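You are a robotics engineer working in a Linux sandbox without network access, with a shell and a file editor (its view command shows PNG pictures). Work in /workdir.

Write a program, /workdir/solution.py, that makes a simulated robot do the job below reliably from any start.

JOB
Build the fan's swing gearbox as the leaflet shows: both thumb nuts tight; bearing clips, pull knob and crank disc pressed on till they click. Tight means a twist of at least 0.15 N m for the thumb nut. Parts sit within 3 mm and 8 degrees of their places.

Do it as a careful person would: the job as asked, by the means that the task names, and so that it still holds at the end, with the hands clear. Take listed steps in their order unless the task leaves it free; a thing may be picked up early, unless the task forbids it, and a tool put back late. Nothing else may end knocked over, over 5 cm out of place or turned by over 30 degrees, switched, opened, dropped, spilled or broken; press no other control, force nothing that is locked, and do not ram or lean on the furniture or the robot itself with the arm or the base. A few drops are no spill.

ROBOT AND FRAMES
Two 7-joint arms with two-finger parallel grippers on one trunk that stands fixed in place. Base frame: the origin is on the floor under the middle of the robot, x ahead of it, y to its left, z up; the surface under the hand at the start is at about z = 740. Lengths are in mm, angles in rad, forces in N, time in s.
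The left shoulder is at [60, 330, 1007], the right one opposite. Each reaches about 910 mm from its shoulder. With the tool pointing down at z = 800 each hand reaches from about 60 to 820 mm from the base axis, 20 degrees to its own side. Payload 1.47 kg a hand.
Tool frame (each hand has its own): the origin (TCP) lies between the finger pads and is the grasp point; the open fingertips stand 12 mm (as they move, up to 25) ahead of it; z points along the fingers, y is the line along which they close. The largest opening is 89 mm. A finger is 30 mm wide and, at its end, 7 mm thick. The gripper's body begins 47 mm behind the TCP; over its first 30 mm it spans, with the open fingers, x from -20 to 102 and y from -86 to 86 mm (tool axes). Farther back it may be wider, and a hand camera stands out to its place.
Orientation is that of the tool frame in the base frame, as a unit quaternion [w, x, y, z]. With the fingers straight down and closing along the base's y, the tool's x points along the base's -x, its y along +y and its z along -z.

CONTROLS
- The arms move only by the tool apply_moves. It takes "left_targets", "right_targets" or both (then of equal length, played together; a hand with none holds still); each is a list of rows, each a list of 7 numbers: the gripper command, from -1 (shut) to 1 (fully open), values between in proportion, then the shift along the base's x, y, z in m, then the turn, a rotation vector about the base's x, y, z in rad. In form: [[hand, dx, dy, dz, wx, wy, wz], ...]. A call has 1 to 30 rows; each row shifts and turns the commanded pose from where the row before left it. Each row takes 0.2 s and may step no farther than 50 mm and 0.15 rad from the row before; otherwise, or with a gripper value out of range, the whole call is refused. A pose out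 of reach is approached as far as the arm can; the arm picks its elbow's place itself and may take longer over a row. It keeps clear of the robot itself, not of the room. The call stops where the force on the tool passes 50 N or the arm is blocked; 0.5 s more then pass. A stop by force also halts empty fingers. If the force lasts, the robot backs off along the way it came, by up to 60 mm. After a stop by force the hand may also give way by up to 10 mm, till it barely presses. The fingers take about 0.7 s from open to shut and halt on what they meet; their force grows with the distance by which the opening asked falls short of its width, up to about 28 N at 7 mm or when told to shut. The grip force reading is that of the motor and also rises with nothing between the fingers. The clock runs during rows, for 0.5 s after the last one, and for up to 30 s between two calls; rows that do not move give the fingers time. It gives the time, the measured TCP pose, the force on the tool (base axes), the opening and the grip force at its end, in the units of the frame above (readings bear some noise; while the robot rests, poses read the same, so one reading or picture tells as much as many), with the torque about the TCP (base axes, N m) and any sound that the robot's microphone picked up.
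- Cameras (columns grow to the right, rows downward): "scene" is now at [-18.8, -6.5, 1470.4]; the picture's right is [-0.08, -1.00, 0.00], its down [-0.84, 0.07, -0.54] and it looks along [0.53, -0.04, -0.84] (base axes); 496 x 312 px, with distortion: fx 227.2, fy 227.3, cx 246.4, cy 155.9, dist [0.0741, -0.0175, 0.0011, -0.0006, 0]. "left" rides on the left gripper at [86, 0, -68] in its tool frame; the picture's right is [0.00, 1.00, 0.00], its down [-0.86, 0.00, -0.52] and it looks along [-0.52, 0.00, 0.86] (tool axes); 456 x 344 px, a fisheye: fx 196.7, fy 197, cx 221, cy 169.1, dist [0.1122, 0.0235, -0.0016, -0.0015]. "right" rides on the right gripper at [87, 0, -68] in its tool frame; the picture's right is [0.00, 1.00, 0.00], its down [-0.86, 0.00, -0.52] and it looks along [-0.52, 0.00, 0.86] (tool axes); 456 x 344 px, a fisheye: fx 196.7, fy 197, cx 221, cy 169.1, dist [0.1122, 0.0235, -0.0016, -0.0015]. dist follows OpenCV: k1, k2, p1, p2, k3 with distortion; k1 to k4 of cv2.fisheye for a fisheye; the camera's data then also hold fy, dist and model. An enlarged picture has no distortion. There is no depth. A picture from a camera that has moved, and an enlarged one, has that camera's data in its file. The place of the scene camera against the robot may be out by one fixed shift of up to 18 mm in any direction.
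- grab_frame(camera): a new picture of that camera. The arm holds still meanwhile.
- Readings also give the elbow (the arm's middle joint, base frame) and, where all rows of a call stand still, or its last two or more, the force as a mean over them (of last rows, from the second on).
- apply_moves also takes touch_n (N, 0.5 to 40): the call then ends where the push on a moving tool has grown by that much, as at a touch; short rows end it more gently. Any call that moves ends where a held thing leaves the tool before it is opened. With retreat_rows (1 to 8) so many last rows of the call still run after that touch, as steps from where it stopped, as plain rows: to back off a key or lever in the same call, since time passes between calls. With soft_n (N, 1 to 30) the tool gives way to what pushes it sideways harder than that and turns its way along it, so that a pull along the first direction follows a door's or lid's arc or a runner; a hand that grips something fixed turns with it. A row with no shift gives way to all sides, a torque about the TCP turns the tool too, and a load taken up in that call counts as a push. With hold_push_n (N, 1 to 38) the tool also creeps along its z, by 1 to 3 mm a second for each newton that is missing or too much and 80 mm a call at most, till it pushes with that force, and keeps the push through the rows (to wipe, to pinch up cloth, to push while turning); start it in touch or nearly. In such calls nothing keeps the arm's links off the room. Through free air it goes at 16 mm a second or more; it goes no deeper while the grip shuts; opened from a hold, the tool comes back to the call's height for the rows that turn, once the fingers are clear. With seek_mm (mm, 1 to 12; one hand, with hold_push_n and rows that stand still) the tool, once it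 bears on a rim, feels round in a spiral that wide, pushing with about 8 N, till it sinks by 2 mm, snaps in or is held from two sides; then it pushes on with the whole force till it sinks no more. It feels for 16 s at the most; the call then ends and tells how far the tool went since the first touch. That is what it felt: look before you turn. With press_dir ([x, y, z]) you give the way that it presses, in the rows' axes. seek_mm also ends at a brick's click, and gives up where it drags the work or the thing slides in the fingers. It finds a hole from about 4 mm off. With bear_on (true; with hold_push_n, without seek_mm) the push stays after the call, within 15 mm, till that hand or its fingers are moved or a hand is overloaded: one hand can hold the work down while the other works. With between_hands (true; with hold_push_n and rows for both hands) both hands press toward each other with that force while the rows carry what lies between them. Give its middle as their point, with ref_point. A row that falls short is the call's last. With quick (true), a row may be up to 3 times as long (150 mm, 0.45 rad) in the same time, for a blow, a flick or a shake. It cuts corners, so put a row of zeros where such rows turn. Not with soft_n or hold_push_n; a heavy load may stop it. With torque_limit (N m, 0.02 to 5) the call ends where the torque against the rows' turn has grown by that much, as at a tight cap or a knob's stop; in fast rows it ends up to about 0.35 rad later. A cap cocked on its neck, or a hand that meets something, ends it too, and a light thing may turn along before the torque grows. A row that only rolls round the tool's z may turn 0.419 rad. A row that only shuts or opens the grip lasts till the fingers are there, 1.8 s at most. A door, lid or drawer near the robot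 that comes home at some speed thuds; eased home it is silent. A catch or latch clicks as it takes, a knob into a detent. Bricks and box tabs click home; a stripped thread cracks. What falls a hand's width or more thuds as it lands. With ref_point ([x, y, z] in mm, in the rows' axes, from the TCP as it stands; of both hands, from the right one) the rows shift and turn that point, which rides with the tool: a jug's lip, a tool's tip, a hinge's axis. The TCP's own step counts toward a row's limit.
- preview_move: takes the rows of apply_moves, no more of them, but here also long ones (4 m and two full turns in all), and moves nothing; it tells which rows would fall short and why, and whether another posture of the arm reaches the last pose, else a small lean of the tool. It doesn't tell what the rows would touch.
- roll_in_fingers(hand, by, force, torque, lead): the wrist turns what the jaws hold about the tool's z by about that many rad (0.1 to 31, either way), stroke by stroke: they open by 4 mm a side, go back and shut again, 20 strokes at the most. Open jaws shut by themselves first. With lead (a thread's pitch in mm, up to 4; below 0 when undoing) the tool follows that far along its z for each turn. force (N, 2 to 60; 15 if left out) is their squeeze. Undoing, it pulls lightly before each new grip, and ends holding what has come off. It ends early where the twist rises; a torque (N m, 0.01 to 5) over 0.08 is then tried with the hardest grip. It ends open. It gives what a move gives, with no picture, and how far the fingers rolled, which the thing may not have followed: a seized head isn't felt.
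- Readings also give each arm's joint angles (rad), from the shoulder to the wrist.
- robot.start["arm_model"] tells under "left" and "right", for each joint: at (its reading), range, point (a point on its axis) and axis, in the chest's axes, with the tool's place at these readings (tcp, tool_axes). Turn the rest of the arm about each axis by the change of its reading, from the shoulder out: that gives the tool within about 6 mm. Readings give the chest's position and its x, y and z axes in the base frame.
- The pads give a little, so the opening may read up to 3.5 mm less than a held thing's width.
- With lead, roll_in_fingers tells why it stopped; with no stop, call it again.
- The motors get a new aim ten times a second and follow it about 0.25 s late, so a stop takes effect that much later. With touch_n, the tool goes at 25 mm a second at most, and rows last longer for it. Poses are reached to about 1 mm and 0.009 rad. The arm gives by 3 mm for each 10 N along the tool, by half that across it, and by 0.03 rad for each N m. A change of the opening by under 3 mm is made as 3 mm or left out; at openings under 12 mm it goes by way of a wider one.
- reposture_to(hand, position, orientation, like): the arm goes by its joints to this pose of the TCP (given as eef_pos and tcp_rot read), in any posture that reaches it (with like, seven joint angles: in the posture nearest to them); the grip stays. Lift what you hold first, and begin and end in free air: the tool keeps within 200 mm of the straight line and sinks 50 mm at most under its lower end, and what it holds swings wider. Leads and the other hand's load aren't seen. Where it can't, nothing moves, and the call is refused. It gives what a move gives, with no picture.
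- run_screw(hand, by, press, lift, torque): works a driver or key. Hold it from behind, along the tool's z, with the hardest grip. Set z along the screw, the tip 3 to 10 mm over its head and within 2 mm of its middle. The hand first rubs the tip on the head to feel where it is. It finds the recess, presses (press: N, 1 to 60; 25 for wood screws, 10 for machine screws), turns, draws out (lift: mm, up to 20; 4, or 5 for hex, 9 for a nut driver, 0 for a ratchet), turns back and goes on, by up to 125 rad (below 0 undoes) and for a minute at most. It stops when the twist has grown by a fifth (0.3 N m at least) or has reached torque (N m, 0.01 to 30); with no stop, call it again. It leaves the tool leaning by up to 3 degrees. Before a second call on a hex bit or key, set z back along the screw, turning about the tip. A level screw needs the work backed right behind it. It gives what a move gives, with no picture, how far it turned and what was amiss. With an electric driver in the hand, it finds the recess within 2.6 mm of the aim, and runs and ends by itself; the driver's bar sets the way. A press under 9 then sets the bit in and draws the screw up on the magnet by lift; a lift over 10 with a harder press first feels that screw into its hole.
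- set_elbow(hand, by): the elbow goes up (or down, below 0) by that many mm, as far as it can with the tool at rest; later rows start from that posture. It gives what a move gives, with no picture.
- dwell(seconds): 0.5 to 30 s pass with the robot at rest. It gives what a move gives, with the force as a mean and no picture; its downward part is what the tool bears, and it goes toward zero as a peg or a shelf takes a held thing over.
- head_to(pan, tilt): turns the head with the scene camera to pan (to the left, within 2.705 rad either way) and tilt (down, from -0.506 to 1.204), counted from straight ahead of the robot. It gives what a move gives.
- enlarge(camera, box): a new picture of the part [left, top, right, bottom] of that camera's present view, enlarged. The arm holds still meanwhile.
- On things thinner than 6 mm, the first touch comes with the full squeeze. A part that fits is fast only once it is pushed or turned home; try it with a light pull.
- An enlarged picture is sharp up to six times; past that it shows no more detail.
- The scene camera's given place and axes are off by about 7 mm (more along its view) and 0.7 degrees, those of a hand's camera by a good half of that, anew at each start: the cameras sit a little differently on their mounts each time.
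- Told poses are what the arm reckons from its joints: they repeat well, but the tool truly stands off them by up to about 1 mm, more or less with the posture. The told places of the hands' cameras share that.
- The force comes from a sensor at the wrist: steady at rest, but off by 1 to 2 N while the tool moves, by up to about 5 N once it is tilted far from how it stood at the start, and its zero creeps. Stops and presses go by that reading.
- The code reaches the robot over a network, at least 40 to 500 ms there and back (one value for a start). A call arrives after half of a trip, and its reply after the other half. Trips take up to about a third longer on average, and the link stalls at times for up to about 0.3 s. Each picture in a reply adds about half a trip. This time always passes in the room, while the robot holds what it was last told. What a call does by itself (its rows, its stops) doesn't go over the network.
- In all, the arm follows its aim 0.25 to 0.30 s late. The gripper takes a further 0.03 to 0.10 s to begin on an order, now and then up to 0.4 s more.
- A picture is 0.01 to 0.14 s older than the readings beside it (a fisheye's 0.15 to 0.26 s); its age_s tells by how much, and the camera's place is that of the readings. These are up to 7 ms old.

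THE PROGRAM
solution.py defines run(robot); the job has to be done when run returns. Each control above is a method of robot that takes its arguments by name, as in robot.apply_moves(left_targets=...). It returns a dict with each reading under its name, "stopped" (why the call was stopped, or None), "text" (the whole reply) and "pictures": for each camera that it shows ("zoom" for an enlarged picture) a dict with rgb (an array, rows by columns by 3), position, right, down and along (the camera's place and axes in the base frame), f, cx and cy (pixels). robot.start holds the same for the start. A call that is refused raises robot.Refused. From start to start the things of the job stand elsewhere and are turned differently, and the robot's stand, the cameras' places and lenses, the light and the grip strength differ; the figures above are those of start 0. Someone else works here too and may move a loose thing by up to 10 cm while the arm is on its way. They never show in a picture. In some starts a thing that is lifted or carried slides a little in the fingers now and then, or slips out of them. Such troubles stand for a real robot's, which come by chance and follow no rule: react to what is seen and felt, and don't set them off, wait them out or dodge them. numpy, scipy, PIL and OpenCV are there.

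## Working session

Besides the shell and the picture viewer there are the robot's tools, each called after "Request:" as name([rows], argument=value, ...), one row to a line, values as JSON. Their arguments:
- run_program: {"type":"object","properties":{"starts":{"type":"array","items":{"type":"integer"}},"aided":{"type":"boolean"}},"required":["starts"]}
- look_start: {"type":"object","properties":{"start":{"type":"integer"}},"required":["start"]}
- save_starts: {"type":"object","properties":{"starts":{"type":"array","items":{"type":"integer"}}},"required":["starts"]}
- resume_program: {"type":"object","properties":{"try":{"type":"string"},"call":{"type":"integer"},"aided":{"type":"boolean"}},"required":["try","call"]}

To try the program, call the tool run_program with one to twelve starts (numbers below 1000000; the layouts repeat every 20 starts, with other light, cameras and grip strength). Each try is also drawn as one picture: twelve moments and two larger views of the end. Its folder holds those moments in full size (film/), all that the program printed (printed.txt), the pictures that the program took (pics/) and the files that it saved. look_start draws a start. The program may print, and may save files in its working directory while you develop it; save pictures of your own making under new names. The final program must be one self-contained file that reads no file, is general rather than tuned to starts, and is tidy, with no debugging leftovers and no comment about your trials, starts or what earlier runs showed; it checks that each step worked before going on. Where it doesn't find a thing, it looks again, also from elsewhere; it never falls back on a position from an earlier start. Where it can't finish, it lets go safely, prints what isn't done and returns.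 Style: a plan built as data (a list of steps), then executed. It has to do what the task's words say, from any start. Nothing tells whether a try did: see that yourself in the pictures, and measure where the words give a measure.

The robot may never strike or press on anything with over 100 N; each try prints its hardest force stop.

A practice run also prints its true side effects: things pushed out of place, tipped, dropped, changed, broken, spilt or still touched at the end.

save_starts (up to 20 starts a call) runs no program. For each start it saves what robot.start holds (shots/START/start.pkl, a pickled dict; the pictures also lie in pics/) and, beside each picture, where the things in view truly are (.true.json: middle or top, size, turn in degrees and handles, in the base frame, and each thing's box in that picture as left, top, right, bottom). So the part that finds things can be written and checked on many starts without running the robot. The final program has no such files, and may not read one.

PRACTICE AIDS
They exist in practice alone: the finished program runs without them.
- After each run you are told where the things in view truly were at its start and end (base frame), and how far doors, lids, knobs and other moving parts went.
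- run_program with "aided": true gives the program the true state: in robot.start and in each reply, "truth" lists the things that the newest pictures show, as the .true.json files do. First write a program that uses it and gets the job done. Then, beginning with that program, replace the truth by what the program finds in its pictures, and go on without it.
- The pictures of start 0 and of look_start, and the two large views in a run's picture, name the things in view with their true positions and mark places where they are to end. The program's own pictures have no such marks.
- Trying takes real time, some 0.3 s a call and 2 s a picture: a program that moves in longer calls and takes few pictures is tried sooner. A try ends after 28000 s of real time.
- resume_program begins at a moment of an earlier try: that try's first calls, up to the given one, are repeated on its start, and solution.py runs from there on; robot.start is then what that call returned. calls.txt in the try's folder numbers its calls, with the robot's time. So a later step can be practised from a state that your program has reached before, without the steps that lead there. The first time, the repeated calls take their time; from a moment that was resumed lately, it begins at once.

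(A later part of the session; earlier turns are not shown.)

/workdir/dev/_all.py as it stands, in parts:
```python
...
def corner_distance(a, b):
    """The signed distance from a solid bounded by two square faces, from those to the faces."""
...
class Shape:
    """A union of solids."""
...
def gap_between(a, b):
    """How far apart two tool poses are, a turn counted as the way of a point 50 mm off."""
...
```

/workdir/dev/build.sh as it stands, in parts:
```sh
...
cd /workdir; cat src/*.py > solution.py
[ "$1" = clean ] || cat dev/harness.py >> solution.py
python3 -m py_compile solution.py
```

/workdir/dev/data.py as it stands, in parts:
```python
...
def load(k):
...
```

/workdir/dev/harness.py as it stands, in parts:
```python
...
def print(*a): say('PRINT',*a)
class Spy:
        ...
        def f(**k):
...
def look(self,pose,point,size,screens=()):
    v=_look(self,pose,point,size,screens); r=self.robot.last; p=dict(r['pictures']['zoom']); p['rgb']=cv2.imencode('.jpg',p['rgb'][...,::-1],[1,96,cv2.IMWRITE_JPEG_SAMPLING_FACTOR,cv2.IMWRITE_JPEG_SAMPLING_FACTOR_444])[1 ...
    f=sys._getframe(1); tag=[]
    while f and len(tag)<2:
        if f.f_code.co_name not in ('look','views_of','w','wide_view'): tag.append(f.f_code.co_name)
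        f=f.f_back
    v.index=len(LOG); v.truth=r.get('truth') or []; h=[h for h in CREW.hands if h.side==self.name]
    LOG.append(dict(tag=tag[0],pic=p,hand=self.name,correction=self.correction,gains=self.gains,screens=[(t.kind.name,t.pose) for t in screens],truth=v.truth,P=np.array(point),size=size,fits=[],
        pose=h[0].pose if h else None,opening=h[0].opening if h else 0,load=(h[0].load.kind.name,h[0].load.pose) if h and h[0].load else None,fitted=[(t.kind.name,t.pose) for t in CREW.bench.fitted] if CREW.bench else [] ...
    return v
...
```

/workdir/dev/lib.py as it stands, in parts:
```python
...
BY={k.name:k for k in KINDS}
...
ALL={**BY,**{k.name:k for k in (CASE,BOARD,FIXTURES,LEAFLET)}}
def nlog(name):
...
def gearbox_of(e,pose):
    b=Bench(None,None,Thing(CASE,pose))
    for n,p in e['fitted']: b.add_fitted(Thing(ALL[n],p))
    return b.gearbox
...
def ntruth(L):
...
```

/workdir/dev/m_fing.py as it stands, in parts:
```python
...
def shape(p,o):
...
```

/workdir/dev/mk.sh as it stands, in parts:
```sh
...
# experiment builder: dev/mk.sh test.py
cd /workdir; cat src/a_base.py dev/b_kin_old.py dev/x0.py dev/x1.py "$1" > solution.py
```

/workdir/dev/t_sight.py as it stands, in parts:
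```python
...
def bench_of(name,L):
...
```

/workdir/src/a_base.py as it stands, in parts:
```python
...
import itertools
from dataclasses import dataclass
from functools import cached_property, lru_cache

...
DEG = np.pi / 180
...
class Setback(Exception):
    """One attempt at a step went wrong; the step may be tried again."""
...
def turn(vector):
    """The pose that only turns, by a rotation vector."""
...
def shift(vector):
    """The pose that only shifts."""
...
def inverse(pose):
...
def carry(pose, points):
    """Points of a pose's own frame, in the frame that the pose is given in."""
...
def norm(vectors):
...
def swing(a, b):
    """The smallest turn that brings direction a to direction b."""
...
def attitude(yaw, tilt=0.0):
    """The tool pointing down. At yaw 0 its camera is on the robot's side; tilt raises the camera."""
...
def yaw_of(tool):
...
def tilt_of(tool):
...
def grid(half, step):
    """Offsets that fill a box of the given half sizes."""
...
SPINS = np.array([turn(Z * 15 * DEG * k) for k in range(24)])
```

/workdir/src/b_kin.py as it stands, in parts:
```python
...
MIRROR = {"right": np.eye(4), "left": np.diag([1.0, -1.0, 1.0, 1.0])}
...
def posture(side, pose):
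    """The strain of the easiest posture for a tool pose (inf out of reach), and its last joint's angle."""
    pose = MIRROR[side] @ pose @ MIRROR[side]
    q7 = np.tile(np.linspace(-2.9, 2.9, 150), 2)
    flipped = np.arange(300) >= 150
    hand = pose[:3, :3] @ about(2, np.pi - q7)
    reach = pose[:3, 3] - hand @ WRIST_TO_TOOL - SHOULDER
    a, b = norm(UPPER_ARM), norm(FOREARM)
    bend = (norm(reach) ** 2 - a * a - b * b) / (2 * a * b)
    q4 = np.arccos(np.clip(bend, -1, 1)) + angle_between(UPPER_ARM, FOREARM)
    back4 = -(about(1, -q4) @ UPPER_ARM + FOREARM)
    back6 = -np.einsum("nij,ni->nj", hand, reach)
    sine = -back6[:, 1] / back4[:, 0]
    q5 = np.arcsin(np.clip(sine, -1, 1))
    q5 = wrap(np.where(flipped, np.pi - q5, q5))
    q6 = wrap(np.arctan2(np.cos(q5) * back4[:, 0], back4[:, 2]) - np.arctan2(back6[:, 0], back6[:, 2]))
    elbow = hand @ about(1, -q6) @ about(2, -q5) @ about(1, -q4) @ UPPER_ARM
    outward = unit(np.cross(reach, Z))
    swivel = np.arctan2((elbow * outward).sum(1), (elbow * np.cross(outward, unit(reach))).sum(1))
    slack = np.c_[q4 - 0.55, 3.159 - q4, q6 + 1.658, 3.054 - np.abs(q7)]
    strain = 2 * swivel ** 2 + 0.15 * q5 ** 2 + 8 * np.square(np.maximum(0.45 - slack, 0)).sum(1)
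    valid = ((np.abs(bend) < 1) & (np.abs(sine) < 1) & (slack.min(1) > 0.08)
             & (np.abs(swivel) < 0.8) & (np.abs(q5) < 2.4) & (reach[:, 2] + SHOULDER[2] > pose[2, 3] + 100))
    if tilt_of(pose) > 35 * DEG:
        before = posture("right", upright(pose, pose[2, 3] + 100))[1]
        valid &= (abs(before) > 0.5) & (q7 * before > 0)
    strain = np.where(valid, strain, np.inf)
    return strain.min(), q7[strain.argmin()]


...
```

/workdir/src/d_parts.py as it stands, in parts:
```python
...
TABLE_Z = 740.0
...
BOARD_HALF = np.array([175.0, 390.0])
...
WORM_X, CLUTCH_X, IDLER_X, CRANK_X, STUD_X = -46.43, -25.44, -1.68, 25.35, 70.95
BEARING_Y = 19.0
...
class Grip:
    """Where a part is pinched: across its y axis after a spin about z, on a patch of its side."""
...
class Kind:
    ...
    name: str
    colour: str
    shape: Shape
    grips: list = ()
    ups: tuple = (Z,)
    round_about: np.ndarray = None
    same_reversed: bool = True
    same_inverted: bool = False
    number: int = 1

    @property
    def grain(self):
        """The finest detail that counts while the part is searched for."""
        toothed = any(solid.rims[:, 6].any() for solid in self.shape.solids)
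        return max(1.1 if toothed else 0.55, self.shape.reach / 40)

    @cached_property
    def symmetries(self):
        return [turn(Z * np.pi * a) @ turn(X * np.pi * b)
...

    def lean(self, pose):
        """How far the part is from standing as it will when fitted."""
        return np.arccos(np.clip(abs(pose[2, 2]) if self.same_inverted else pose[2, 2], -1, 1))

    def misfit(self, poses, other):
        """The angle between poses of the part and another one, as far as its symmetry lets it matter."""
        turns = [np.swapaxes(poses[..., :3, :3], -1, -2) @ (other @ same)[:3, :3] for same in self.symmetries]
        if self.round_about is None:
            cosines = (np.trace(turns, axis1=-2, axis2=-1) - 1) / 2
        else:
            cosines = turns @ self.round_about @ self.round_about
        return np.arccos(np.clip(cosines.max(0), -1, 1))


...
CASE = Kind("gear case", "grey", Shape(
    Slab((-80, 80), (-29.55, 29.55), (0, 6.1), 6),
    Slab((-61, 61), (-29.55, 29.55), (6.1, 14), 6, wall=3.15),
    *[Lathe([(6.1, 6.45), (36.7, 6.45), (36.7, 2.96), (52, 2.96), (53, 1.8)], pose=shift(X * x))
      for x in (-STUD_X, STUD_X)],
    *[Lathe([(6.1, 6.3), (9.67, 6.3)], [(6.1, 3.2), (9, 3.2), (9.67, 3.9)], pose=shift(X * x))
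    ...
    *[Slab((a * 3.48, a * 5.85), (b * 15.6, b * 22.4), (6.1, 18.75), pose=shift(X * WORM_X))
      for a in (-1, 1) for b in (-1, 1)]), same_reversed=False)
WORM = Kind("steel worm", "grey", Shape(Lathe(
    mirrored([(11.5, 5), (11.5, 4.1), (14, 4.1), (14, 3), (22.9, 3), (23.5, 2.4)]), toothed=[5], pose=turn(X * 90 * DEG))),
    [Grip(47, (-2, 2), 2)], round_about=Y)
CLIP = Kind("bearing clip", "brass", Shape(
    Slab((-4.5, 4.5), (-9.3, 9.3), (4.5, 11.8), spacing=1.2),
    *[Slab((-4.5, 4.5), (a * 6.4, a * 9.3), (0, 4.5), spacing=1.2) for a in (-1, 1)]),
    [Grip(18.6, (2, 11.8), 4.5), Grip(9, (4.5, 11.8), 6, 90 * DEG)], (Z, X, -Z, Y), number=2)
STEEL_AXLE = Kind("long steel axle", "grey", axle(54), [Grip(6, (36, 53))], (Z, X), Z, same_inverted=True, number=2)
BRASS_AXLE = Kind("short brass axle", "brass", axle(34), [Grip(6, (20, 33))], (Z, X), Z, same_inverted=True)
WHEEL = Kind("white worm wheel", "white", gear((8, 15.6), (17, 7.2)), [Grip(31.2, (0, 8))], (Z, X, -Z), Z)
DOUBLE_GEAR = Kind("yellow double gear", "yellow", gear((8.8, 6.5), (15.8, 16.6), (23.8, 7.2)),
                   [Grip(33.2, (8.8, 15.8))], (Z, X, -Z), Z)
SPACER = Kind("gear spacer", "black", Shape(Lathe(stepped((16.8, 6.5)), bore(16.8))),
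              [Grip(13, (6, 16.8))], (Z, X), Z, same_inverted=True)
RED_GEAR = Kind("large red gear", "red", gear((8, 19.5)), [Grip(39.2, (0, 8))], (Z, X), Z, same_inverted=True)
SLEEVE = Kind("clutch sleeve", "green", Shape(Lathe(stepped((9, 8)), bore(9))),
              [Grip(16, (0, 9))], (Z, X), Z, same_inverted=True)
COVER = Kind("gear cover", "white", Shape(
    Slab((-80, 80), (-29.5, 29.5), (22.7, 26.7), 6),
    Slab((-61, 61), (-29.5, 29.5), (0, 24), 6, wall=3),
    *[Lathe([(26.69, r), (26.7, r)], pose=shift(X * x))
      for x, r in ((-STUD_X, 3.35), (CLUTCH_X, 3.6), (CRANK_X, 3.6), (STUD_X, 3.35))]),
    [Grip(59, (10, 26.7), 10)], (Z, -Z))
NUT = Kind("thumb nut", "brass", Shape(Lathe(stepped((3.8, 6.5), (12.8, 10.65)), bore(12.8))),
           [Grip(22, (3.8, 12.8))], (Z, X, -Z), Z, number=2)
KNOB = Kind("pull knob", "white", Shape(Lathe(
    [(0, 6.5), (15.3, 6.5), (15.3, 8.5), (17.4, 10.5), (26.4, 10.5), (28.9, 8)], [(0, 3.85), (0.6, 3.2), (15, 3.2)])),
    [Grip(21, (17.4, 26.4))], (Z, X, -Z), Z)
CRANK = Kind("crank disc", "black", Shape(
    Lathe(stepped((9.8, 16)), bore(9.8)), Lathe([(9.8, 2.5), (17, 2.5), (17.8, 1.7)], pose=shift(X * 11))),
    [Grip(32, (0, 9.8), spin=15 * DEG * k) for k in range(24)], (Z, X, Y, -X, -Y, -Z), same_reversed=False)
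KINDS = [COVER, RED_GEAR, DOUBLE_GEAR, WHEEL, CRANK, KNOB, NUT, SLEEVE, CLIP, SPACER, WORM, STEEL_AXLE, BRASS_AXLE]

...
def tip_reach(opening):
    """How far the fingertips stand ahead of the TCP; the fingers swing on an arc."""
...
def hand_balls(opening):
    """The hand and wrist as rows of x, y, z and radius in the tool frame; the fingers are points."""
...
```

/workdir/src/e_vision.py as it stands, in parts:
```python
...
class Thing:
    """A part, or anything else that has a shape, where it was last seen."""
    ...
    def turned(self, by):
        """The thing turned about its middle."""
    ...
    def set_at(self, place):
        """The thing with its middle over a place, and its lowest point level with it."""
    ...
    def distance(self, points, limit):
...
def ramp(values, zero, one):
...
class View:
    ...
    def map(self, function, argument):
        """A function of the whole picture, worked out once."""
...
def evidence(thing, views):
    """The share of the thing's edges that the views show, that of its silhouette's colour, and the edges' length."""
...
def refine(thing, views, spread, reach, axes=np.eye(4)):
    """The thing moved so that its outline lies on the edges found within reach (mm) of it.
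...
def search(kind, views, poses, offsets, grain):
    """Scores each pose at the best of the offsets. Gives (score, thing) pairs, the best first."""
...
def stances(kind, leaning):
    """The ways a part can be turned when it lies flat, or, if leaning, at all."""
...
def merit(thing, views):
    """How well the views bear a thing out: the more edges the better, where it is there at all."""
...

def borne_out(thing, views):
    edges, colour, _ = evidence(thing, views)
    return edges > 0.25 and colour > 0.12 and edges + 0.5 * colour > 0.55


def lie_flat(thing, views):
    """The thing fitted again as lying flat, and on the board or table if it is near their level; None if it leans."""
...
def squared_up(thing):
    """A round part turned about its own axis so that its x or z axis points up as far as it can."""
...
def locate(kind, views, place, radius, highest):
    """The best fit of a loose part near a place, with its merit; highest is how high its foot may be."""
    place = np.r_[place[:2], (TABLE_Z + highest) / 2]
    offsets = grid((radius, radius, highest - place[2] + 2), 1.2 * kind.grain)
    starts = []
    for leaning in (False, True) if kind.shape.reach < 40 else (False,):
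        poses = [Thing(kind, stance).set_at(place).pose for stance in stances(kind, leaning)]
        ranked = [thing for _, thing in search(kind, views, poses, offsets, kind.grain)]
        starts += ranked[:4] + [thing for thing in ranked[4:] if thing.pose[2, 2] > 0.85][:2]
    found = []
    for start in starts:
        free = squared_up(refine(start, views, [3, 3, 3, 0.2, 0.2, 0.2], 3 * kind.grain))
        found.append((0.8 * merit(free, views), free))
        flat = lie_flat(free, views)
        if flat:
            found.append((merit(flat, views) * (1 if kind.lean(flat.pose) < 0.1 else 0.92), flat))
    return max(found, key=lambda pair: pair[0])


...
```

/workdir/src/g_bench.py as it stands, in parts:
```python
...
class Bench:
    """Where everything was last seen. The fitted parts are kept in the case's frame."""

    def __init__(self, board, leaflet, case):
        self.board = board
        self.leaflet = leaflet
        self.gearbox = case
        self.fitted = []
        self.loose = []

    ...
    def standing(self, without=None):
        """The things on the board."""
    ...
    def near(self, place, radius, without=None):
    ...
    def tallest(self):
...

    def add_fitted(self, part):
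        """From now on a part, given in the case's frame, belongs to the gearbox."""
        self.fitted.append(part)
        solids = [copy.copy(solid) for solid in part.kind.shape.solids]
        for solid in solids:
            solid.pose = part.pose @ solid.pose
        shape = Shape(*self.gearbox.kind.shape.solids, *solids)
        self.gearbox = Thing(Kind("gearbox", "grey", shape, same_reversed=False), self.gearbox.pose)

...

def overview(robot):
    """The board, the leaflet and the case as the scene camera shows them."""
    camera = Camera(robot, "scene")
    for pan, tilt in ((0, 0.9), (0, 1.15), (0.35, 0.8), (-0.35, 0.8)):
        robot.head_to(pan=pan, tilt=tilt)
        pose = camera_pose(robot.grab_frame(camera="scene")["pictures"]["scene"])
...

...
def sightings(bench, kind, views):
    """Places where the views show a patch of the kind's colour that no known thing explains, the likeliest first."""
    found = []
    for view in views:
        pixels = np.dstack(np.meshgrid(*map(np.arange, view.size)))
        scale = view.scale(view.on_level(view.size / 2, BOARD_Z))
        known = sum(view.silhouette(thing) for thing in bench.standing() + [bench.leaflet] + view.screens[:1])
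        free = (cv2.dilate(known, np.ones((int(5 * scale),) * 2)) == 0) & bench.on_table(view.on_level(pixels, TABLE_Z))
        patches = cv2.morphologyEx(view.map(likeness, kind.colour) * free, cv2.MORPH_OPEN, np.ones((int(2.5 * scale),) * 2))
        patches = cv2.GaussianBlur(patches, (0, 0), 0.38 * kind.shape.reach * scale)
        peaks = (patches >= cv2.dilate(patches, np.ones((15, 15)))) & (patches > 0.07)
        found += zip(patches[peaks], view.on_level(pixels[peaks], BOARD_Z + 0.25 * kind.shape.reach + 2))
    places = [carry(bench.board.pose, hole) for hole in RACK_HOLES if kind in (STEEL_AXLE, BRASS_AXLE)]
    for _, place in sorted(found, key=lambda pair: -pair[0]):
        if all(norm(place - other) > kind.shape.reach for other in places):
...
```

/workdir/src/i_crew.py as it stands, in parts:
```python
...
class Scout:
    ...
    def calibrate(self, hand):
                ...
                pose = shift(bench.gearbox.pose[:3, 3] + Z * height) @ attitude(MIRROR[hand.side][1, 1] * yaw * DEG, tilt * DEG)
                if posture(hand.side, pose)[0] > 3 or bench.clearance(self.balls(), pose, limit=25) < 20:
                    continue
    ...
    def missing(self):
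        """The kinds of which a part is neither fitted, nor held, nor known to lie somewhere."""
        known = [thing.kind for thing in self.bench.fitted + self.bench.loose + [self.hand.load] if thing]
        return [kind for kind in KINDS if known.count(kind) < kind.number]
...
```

View /workdir/pics/leaf0.png

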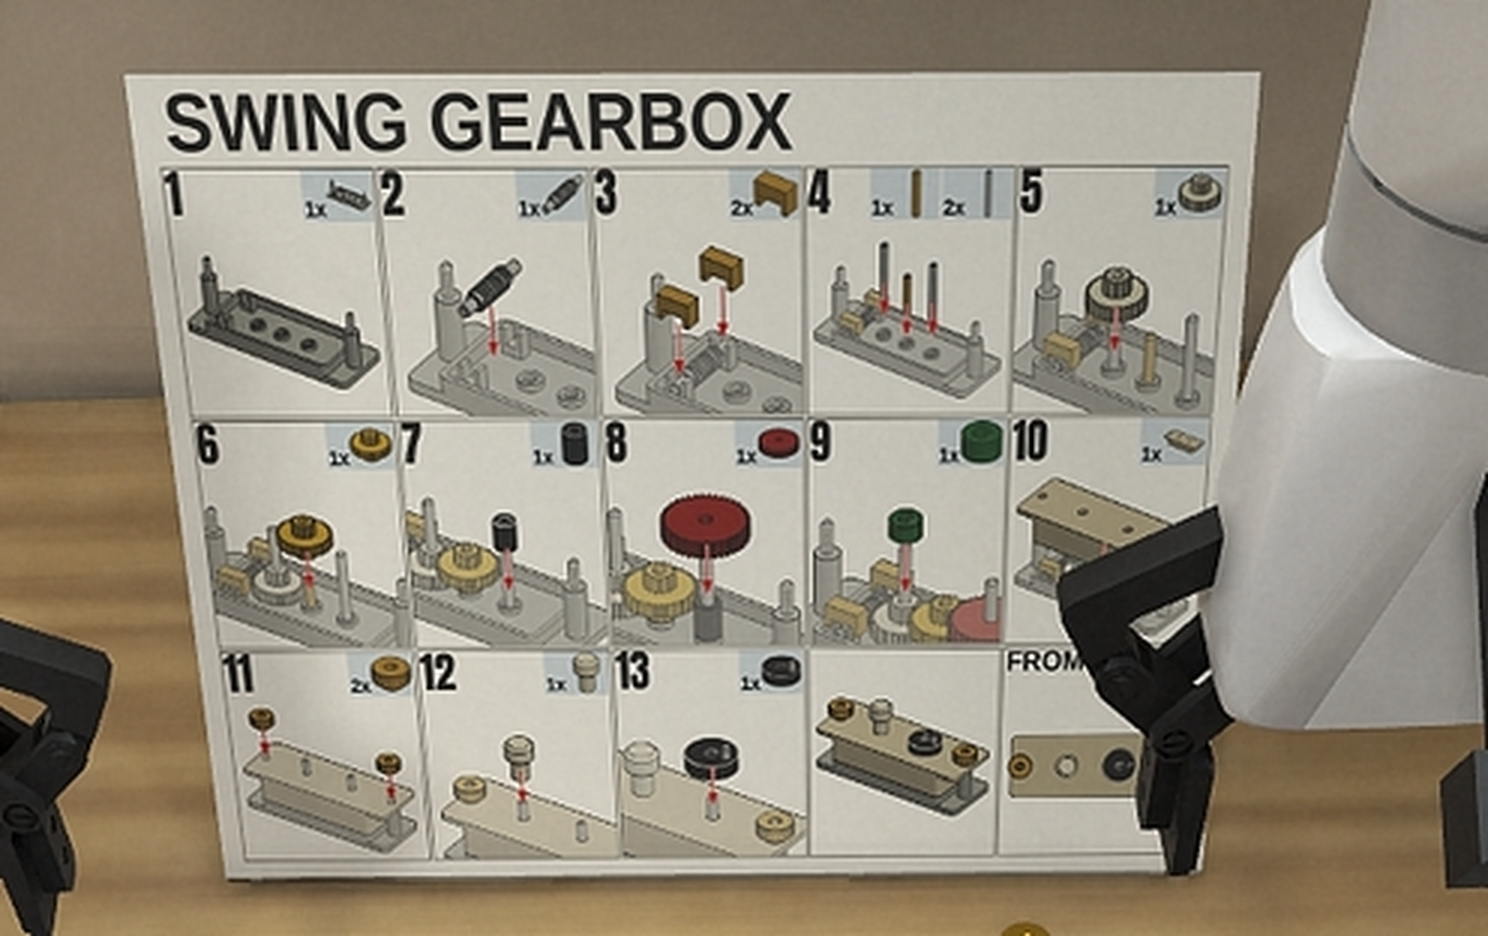

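View /workdir/pics/leaf1.png

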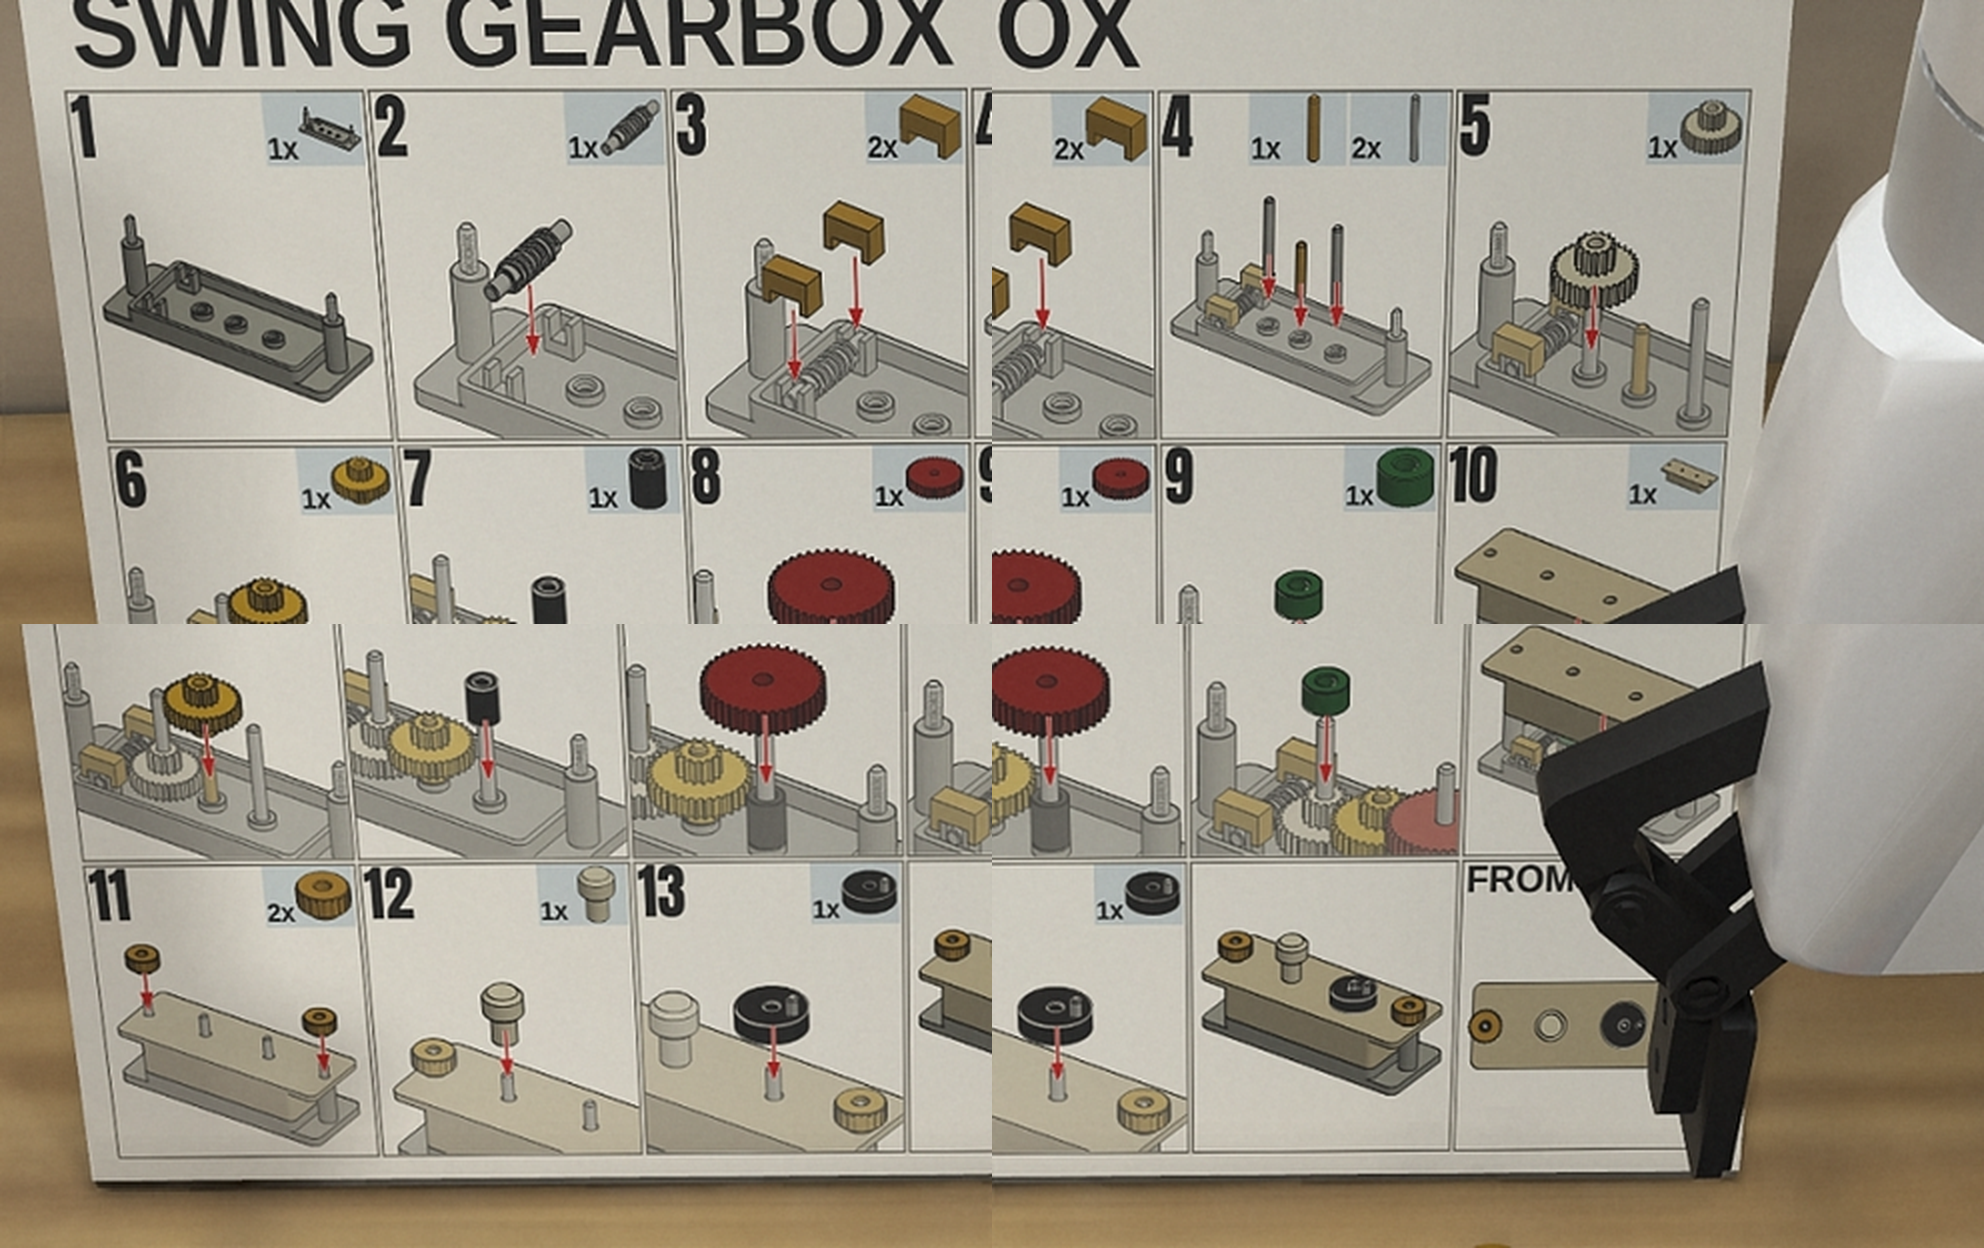

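```bash
cd /workdir; python3 - <<'EOF'
def sub(p,a,b):
    s=open(p).read(); assert s.count(a)==1,(p,a,s.count(a)); open(p,'w').write(s.replace(a,b))
sub('src/d_parts.py',"    number: int = 1\n","    number: int = 1\n    least_clarity: float = 0.72\n")
sub('src/d_parts.py',"[Grip(47, (-2, 2), 2)], round_about=Y)","[Grip(47, (-2, 2), 2)], round_about=Y, least_clarity=0.54)")
sub('src/d_parts.py',"(Z, X), Z, same_inverted=True, number=2)","(Z, X), Z,\n                  same_inverted=True, number=2, least_clarity=0.62)")
sub('src/d_parts.py',"SLEEVE, CLIP, SPACER, WORM, STEEL_AXLE, BRASS_AXLE]","SLEEVE, CLIP, BRASS_AXLE, STEEL_AXLE, WORM, SPACER]")
sub('src/d_parts.py',"for a in (-1, 1) for b in (-1, 1)]), same_reversed=False)","for a in (-1, 1) for b in (-1, 1)]), same_reversed=False, least_clarity=0.6)")
sub('src/d_parts.py','''    def lean(self, pose):''','''    def equivalents(self, pose):
        """Poses that cannot be told from the given one."""
        if self.round_about is None:
            return pose @ np.array(self.symmetries)
        ends = [np.eye(4), turn(X * np.pi)] if self.same_inverted or self.round_about[1] else [np.eye(4)]
        spins = SPINS if self.round_about[2] else SPINS[:1]
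        return pose @ np.array([end @ spin for end in ends for spin in spins])

    def lean(self, pose):''')
sub('src/d_parts.py','''        if self.round_about is None:
            return pose @ np.array(self.symmetries)
        ends = [np.eye(4), turn(X * np.pi)] if self.same_inverted or self.round_about[1] else [np.eye(4)]
        spins = SPINS if self.round_about[2] else SPINS[:1]
        return pose @ np.array([end @ spin for end in ends for spin in spins])
''','''        if self.round_about is not Z:
            return pose @ np.array(self.symmetries)
        return pose @ np.concatenate([end @ SPINS for end in self.symmetries[:1 + self.same_inverted]])
''')
sub('src/e_vision.py','''def borne_out(thing, views):
    edges, colour, _ = evidence(thing, views)
    return edges > 0.25 and colour > 0.12 and edges + 0.5 * colour > 0.55
''','''def borne_out(thing, views, strictness=1.0):
    edges, colour, _ = evidence(thing, views)
    return colour > 0.25 * strictness and edges + 0.5 * colour > thing.kind.least_clarity * strictness
''')
sub('src/e_vision.py','''    starts = []
    for leaning in (False, True) if kind.shape.reach < 40 else (False,):
        poses = [Thing(kind, stance).set_at(place).pose for stance in stances(kind, leaning)]
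        ranked = [thing for _, thing in search(kind, views, poses, offsets, kind.grain)]
        starts += ranked[:4] + [thing for thing in ranked[4:] if thing.pose[2, 2] > 0.85][:2]
    found = []
    for start in starts:
        free = squared_up(refine(start, views, [3, 3, 3, 0.2, 0.2, 0.2], 3 * kind.grain))
        found.append((0.8 * merit(free, views), free))
        flat = lie_flat(free, views)
        if flat:
            found.append((merit(flat, views) * (1 if kind.lean(flat.pose) < 0.1 else 0.92), flat))
    return max(found, key=lambda pair: pair[0])
''','''    found = []
    for leaning in (False, True) if kind.shape.reach < 40 else (False,):
        poses = [Thing(kind, stance).set_at(place).pose for stance in stances(kind, leaning)]
        ranked = [thing for _, thing in search(kind, views, poses, offsets, kind.grain)]
        for start in ranked[:4] + [thing for thing in ranked[4:] if thing.pose[2, 2] > 0.85][:2]:
            free = squared_up(refine(start, views, [3, 3, 3, 0.2, 0.2, 0.2], 3 * kind.grain))
            found.append((0.8 * merit(free, views), free))
            flat = lie_flat(free, views)
            if flat:
                found.append((merit(flat, views) * (1 if kind.lean(flat.pose) < 0.1 else 0.92), flat))
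    return max(found, key=lambda pair: pair[0])
''')
sub('src/b_kin.py',"    strain = np.where(valid, strain, np.inf)\n","    strain = np.where(valid, strain + (max(pose[1, 3] - 100, 0) / 100) ** 2, np.inf)\n")
sub('src/g_bench.py','''        self.fitted = []
''','''        self.fitted = {}
''')
sub('src/g_bench.py',"The fitted parts are kept in the case's frame.","The fitted parts are kept by seat, in the case's frame.")
s=open('src/g_bench.py').read()
a=s.index("    def add_fitted"); b=s.index("def overview")
s=s[:a]+'''    def record(self, seat, part):
        """Notes the part that sits in a seat, or None, and so what the gearbox looks like."""
        self.fitted = {key: value for key, value in {**self.fitted, seat: part}.items() if value}
        solids = list(CASE.shape.solids)
        for thing in self.fitted.values():
            for solid in map(copy.copy, thing.kind.shape.solids):
                solid.pose = thing.pose @ solid.pose
                solids.append(solid)
        self.gearbox.kind = replace(CASE, name="gearbox", shape=Shape(*solids))

    def clearance(self, balls, poses, without=None, limit=4.0):
        """For each pose of a set of balls, how far they stay from everything, counted up to the limit."""
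        poses = np.reshape(poses, (-1, 4, 4))
        least = np.full(len(poses), float(limit))
        points = balls[balls[:, 3] == 0]
        for group in (points[::11], balls[balls[:, 3] > 0], points):
            free = least > 0
            if not len(group) or not free.any():
                continue
            centres = group[:, :3] @ np.swapaxes(poses[free, :3, :3], 1, 2) + poses[free, None, :3, 3]
            far = limit + group[:, 3].max()
            gaps = np.minimum(centres[..., 2] - TABLE_Z, self.leaflet.distance(centres, far + 7) - 7)
            low = centres[..., 2] - group[:, 3] < self.tallest() + limit
            if low.any():
                lows = centres[low]
                middle, radius = (lows.min(0) + lows.max(0)) / 2, norm(np.ptp(lows, axis=0)) / 2 + far
                things = [self.board] + self.near(middle, radius, without)
                gaps[low] = np.min([gaps[low]] + [thing.distance(lows, far) for thing in things], 0)
            least[free] = np.minimum(least[free], (gaps - group[:, 3]).min(-1))
        return least

    def free_spots(self, place, room):
        """Three places on the board with about so much room round them, and not far from a place."""
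        spots = carry(self.board.pose, grid((120, 340, 0), 20))
        gaps = np.min([thing.distance(spots + Z * 3, room) for thing in self.standing()], 0)
        border = (BOARD_HALF - np.abs(carry(inverse(self.board.pose), spots)[:, :2])).min(1)
        chosen = []
        for spot in spots[np.argsort(norm(spots - place) / 12 - np.minimum(gaps, border))]:
            if all(norm(spot - other) > 100 for other in chosen):
                chosen.append(spot)
        return chosen[:3]


'''+s[b:]
s=s.replace("0.38 * kind.shape.reach * scale","0.5 * kind.shape.reach * scale").replace("(patches > 0.07)","(patches > 0.06)")
open('src/g_bench.py','w').write(s)
sub('src/a_base.py',"import dataclass\n","import dataclass, replace\n")
sub('src/i_crew.py',"bench.clearance(self.balls(), pose, limit=25) < 20","bench.clearance(self.balls(), pose, limit=25)[0] < 20")
sub('src/i_crew.py',"for thing in self.bench.fitted + self.bench.loose + [self.hand.load] if thing]","for thing in [*self.bench.fitted.values(), *self.bench.loose, self.hand.load] if thing]")
sub('dev/harness.py',"for t in CREW.bench.fitted]","for t in CREW.bench.fitted.values()]")
sub('dev/lib.py',"for n,p in e['fitted']: b.add_fitted(Thing(ALL[n],p))","for i,(n,p) in enumerate(e['fitted']): b.record(i,Thing(ALL[n],p))")
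EOF
cat > src/h_plan.py <<'EOF'
# ---------------------------------------------------------------- choosing grips

COST_LIMIT = 22.0
RELEASE_GAP = 7.0


@dataclass
class Grasp:
    """A way to pick a part up: the part's pose as it is taken to be, and the tool's pose in the part's frame."""
    cost: float = COST_LIMIT
    hand: Hand = None
    part: np.ndarray = None
    hold: np.ndarray = None
    width: float = 0.0
    opening: float = 0.0


@lru_cache(maxsize=None)
def pad_holds(width, zs, half_x, pitch):
    """Tool poses, pitched about the closing line, whose pads bear on a patch of a part, and how poorly they do."""
    patch = np.array(list(itertools.product(np.linspace(-half_x, half_x, 9), [0], np.linspace(*zs, 15))))
    tool = shift(patch.mean(0)) @ attitude(0, pitch)
    tips = grid((12, 0, 14), 1) * [1.5, 0, 1]
    x, _, z = np.moveaxis(carry(inverse(tool), patch) - tips[:, None], -1, 0)
    inside = 4.9 - corner_distance(np.abs(x) - 10.9, z + 4.9)
    weights = ramp(inside, 0, 1.5) + 1e-9
    weights /= weights.sum(1, keepdims=True)
    length = np.sqrt(12 * np.abs(weights @ np.square(patch).sum(1) - np.square(weights @ patch).sum(1)))
    depth = inside.max(1)
    firm = (depth > 1.5) & (length > 2.2)
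    holds = np.array([tool @ shift(tip - Z * tip_reach(width)) for tip in tips[firm]])
    return holds, 5 / length[firm] + 4 / depth[firm] + np.square(tips[firm] / [20, 1, 30]).sum(1)


@lru_cache(maxsize=None)
def working_balls(width, opening):
    """The room that the hand needs to shut from an opening to a width."""
    shut, wide = hand_balls(width), hand_balls(opening)
    return np.r_[shut[shut[:, 3] == 0], wide + np.outer(wide[:, 3] > 0, [0, 0, 0, 3])]


def leaning_cost(tools):
    tilt, roll = tilt_of(tools) / DEG, np.arcsin(np.minimum(np.abs(tools[..., 2, 1]), 1)) / DEG
    return np.where((tilt > -33) & (tilt < 62) & (roll < 35), (tilt / 45) ** 2 + (roll / 12) ** 2, np.inf)


def rate_holds(bench, side, targets, holds, costs, balls, limit, slack, without=None):
    """For each hold, its cost with the part at the best of the targets, and that target's pose.

    targets is a pair of poses and their own costs. Holds that cost over the limit, or slack more than the best, get inf.
    """
    poses, rough = targets[0], targets[1] + leaning_cost(targets[0] @ holds[0])
    best, chosen = np.full(len(holds), np.inf), np.zeros(len(holds), int)
    for index in np.argsort(rough):
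        bar = np.minimum(best, min(limit, best.min() + slack)) - 0.05
        if (costs + rough[index] >= bar).all():
            break
        total = costs + rough[index] + 0.6 * posture(side, poses[index] @ holds[costs.argmin()])[0]
        hopeful = np.flatnonzero(total < bar)
        gaps = bench.clearance(balls, poses[index] @ holds[hopeful], without)
        total = total[hopeful] + 2 / np.maximum(gaps, 1e-3) - 0.5
        better = (total < bar[hopeful]) & (gaps > 0.3)
        best[hopeful[better]], chosen[hopeful[better]] = total[better], index
    return best, poses[chosen]


def choose_grasp(bench, hands, thing, goals, failed, limit=COST_LIMIT):
    """The best way to pick a thing up so that it can be put at one of the goals; failed lists tool poses to shun."""
    starts = thing.kind.equivalents(thing.pose)
    families = []
    for grip, pitch in itertools.product(thing.kind.grips, np.arange(-180, 180, 7.5) * DEG):
        holds, costs = pad_holds(grip.width, grip.zs, grip.half_x, pitch)
        hold = turn(Z * grip.spin) @ holds[costs.argmin()]
        shunned = np.array([sum(1.5 * (gap_between(tool, other) < 20) for other in failed) for tool in starts @ hold])
        bound = costs.min() + leaning_cost(starts @ hold).min() + (goals[1] + leaning_cost(goals[0] @ hold)).min()
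        families += [(bound + extra, grip, grip.width + gap, holds, costs + extra, shunned)
                     for gap, extra in ((14, 0), (7, 1))]
    best = Grasp(limit)
    for bound, grip, opening, holds, costs, shunned in sorted(families, key=lambda family: family[0]):
        holds = turn(Z * grip.spin) @ holds
        for hand in hands if bound < best.cost - 0.6 else ():
            picked, parts = rate_holds(bench, hand.side, (starts, shunned), holds, costs,
                                       working_balls(grip.width, opening), best.cost, 5, thing)
            placed, _ = rate_holds(bench, hand.side, goals, holds, picked,
                                   working_balls(grip.width, grip.width + RELEASE_GAP), best.cost, 0, thing)
            index = placed.argmin()
            if placed[index] < best.cost:
                best = Grasp(placed[index], hand, parts[index], holds[index], grip.width, opening)
    return best


def choose_goal(bench, hand, goals):
    """The goal that a hand gets its load to most easily; it may have to let go a little above it."""
    balls = working_balls(round(hand.opening), round(hand.opening) + RELEASE_GAP)
    for lift in (0, 1.5, 3):
        cost, poses = rate_holds(bench, hand.side, (shift(Z * lift) @ goals[0], goals[1]),
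                                 inverse(hand.load.pose)[None], np.zeros(1), balls, COST_LIMIT, 0)
        if cost[0] < COST_LIMIT:
            return shift(-Z * lift) @ poses[0]
    raise Setback(f"the {hand.load.kind.name} cannot be put there as it is held")


def resting_goals(bench, kind, place):
    """Poses on free spots of the board from which a part settles upright or, at a cost, on its side or head."""
    poses, costs = [], []
    for spot, up in itertools.product(bench.free_spots(place, kind.shape.reach + 60), kind.ups):
        thing = Thing(kind, turn(Y * np.pi) if up[2] < 0 else swing(up, Z)).set_at(0 * X)
        feet = thing.points[thing.points[:, 2] < 0.3]
        tipping = [(np.cross(Z, way), np.arctan2((feet @ way).max(), thing.middle[2])) for way in (X, -X, Y, -Y)]
        if up is Z and max(angle for _, angle in tipping) < 15 * DEG:
            continue
        leans = [(0, thing)] + [(2 * share, thing.turned(turn(axis * angle * share)).set_at(0 * X))
                                for axis, angle in tipping if angle > 15 * DEG for share in (0.25, 0.5)]
        for there in shift(spot) @ SPINS:
            onward = 0 if up is Z else 3 - 4 * up[2] + min(3, strain_to_right(kind, there @ thing.pose))
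            poses += [there @ leaning.pose for _, leaning in leans]
            costs += [onward + cost for cost, _ in leans]
    ends = kind.symmetries if kind.round_about is not Z else kind.symmetries[::1 + kind.same_inverted]
    return np.concatenate([np.array(poses) @ end for end in ends]), np.tile(costs, len(ends))


def strain_to_right(kind, pose):
    """How hard it is for either arm to take a lying part so that it can stand it up."""
    tools = [pose @ same @ turn(Z * grip.spin) @ attitude(0, 67 * DEG) for same in kind.symmetries for grip in kind.grips]
    return min([posture(side, tool)[0] for tool in tools if leaning_cost(tool) < 1 for side in MIRROR], default=np.inf)


EOF
cat > src/j_fit.py <<'EOF'
# ---------------------------------------------------------------- fitting the parts

@dataclass(eq=False)
class Seat:
    """Where a part belongs in the case's frame.

    Counted up from there, the part meets its counterpart at mouth and stays at proud until it is pressed or
    screwed home; the fingers may have to let go of it drop above that.
    """
    kind: Kind
    place: tuple
    mouth: float
    proud: float = 0.0
    drop: float = 0.0
    yaw: float = 0.0

    def pose(self, height):
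        return shift(np.array(self.place) + Z * height) @ turn(Z * self.yaw)


EOF
cat > src/y_plan.py <<'EOF'
# ---------------------------------------------------------------- the job

WORM_SEAT = Seat(WORM, (WORM_X, 0, 13.6), mouth=8.2, drop=4.5)
CLIP_SEATS = [Seat(CLIP, (WORM_X, y, 14.25), mouth=4.5, proud=1, yaw=90 * DEG) for y in (BEARING_Y, -BEARING_Y)]
AXLE_SEATS = [Seat(kind, (x, 0, 2), mouth=7.7)
              for kind, x in ((BRASS_AXLE, IDLER_X), (STEEL_AXLE, CLUTCH_X), (STEEL_AXLE, CRANK_X))]
WHEEL_SEAT = Seat(WHEEL, (CLUTCH_X, 0, 9.67), mouth=46.3)
DOUBLE_GEAR_SEAT = Seat(DOUBLE_GEAR, (IDLER_X, 0, 9.67), mouth=26.3)
SPACER_SEAT = Seat(SPACER, (CRANK_X, 0, 9.67), mouth=46.3)
RED_GEAR_SEAT = Seat(RED_GEAR, (CRANK_X, 0, 26.5), mouth=29.5)
SLEEVE_SEAT = Seat(SLEEVE, (CLUTCH_X, 0, 26.67), mouth=29.3)
COVER_SEAT = Seat(COVER, (0, 0, 14), mouth=19.3)
NUT_SEATS = [Seat(NUT, (x, 0, 40.7), mouth=12.3, proud=6.5) for x in (-STUD_X, STUD_X)]
KNOB_SEAT = Seat(KNOB, (CLUTCH_X, 0, 41), mouth=15, proud=1)
CRANK_SEAT = Seat(CRANK, (CRANK_X, 0, 41), mouth=15, proud=1)

EOF
cat > dev/t_plan.py <<'EOF'
import sys; sys.path.insert(0,'/workdir/dev')
from t_sight import *
class H:
    def __init__(s,side): s.side=side
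hands=[H('left'),H('right')]
SEATS=[WORM_SEAT,*CLIP_SEATS,*AXLE_SEATS,WHEEL_SEAT,DOUBLE_GEAR_SEAT,SPACER_SEAT,RED_GEAR_SEAT,SLEEVE_SEAT,COVER_SEAT,*NUT_SEATS,KNOB_SEAT,CRANK_SEAT]
def gd(g,b,goals,k):
    if not g.hand: return 'none'
    tool=g.part@g.hold; tip=carry(g.hold,Z*tip_reach(g.width)); h=g.hand; h.load=Thing(k,inverse(g.hold)); h.opening=g.width
    goal=choose_goal(b,h,goals); end=goal@g.hold
    return '%.2f %s w%.0f o%.0f pitch %.0f tip %s pick yaw %.0f tilt %.0f -> yaw %.0f tilt %.0f lean %.0f'%(g.cost,h.side,g.width,g.opening,tilt_of(g.hold)/DEG,tip.round(1),yaw_of(tool)/DEG,tilt_of(tool)/DEG,yaw_of(end)/DEG,tilt_of(end)/DEG,k.lean(goal)/DEG)
if __name__=='__main__':
    name=sys.argv[1]; L=nlog(name); b=bench_of(name,L); T=ntruth(L)
    fits=[Thing(ALL[n],p) for e in L for n,p in e['fits'] if n in BY]
    for k in KINDS:
        for c in [np.array(t['centre']) for t in T if k.name in t['name']]:
            ok=[f for f in fits if f.kind is k and norm(f.middle-c)<3]
            b.loose.append(ok[0] if ok else Thing(k,shift(c-k.shape.middle)))
    for seat in SEATS:
        t=[t for t in b.loose if t.kind is seat.kind][0]; t0=time.time()
        P=seat.kind.equivalents(b.gearbox.pose@seat.pose(seat.proud+seat.drop)); goals=(P,np.zeros(len(P)))
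        g=choose_grasp(b,hands,t,goals,[]); print('%-18s'%seat.kind.name,'%.1fs'%(time.time()-t0),gd(g,b,goals,t.kind))
        if g.cost>4:
            t0=time.time(); goals=resting_goals(b,t.kind,t.middle); t1=time.time(); g=choose_grasp(b,hands,t,goals,[]); print('      stage',len(goals[0]),'%.1f+%.1fs'%(t1-t0,time.time()-t1),gd(g,b,goals,t.kind))
        b.loose.remove(t); b.record(seat,Thing(seat.kind,seat.pose(0)))
EOF
python3 dev/t_plan.py 022_start111
```

```text
steel worm         0.6s 3.32 left w47 o61 pitch -7 tip [ 7.7  0.  -1. ] pick yaw 180 tilt -7 -> yaw -90 tilt -7 lean 0
bearing clip       0.6s 4.79 right w19 o33 pitch -30 tip [-12.2   0.    1. ] pick yaw 16 tilt 60 -> yaw 180 tilt -30 lean 0
      stage 5184 0.1+6.7s 4.34 right w19 o33 pitch -90 tip [1.  0.  6.9] pick yaw 16 tilt 0 -> yaw -0 tilt -0 lean 90
bearing clip       0.3s 4.71 left w19 o33 pitch -30 tip [-10.1   0.    3.4] pick yaw -84 tilt 60 -> yaw 0 tilt -30 lean 0
      stage 5184 0.2+5.9s 4.31 left w19 o33 pitch -90 tip [1.  0.  6.9] pick yaw -84 tilt -0 -> yaw -0 tilt -0 lean 90
short brass axle   1.0s 0.71 left w6 o20 pitch -0 tip [ 0.   0.  18.5] pick yaw -57 tilt 0 -> yaw -90 tilt -0 lean 0
long steel axle    0.3s 0.63 left w6 o20 pitch -0 tip [ 0.   0.  36.5] pick yaw 135 tilt 0 -> yaw -90 tilt -0 lean 0
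long steel axle    0.2s 0.63 left w6 o20 pitch -0 tip [ 0.   0.  36.5] pick yaw 120 tilt 0 -> yaw -90 tilt -0 lean 0
white worm wheel   6.5s 5.02 left w31 o45 pitch -0 tip [6. 0. 5.] pick yaw -180 tilt 0 -> yaw -90 tilt -0 lean 0
      stage 3024 0.1+1.6s 2.89 left w31 o45 pitch -0 tip [0. 0. 3.] pick yaw -180 tilt 0 -> yaw 180 tilt -0 lean 0
yellow double gear 0.7s 1.23 left w33 o47 pitch -0 tip [0.  0.  7.3] pick yaw 30 tilt 0 -> yaw -90 tilt -0 lean 0
gear spacer        0.9s 1.31 left w13 o27 pitch -0 tip [7.5 0.  4.4] pick yaw 0 tilt -0 -> yaw -90 tilt -0 lean 0
large red gear     1.2s 1.26 left w39 o53 pitch 180 tip [0. 0. 9.] pick yaw 110 tilt -0 -> yaw -90 tilt 0 lean 0
clutch sleeve      4.7s 1.56 left w16 o30 pitch -0 tip [0.  0.  2.5] pick yaw 175 tilt 0 -> yaw -90 tilt -0 lean 0
gear cover         0.7s 0.50 right w59 o73 pitch -0 tip [ 0.   0.  11.3] pick yaw -77 tilt 0 -> yaw -90 tilt -0 lean 0
thumb nut          0.7s 1.10 left w22 o36 pitch -0 tip [0.  0.  4.3] pick yaw 15 tilt 0 -> yaw -90 tilt -0 lean 0
thumb nut          0.5s 1.10 left w22 o36 pitch -0 tip [0.  0.  4.3] pick yaw 55 tilt 0 -> yaw -90 tilt -0 lean 0
pull knob          0.3s 3.58 left w21 o35 pitch 60 tip [-0.5  0.  14.7] pick yaw 144 tilt -30 -> yaw -90 tilt 60 lean 0
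crank disc         1.2s 1.54 left w32 o46 pitch -0 tip [0.  0.  2.9] pick yaw -126 tilt 0 -> yaw -90 tilt -0 lean 0
```

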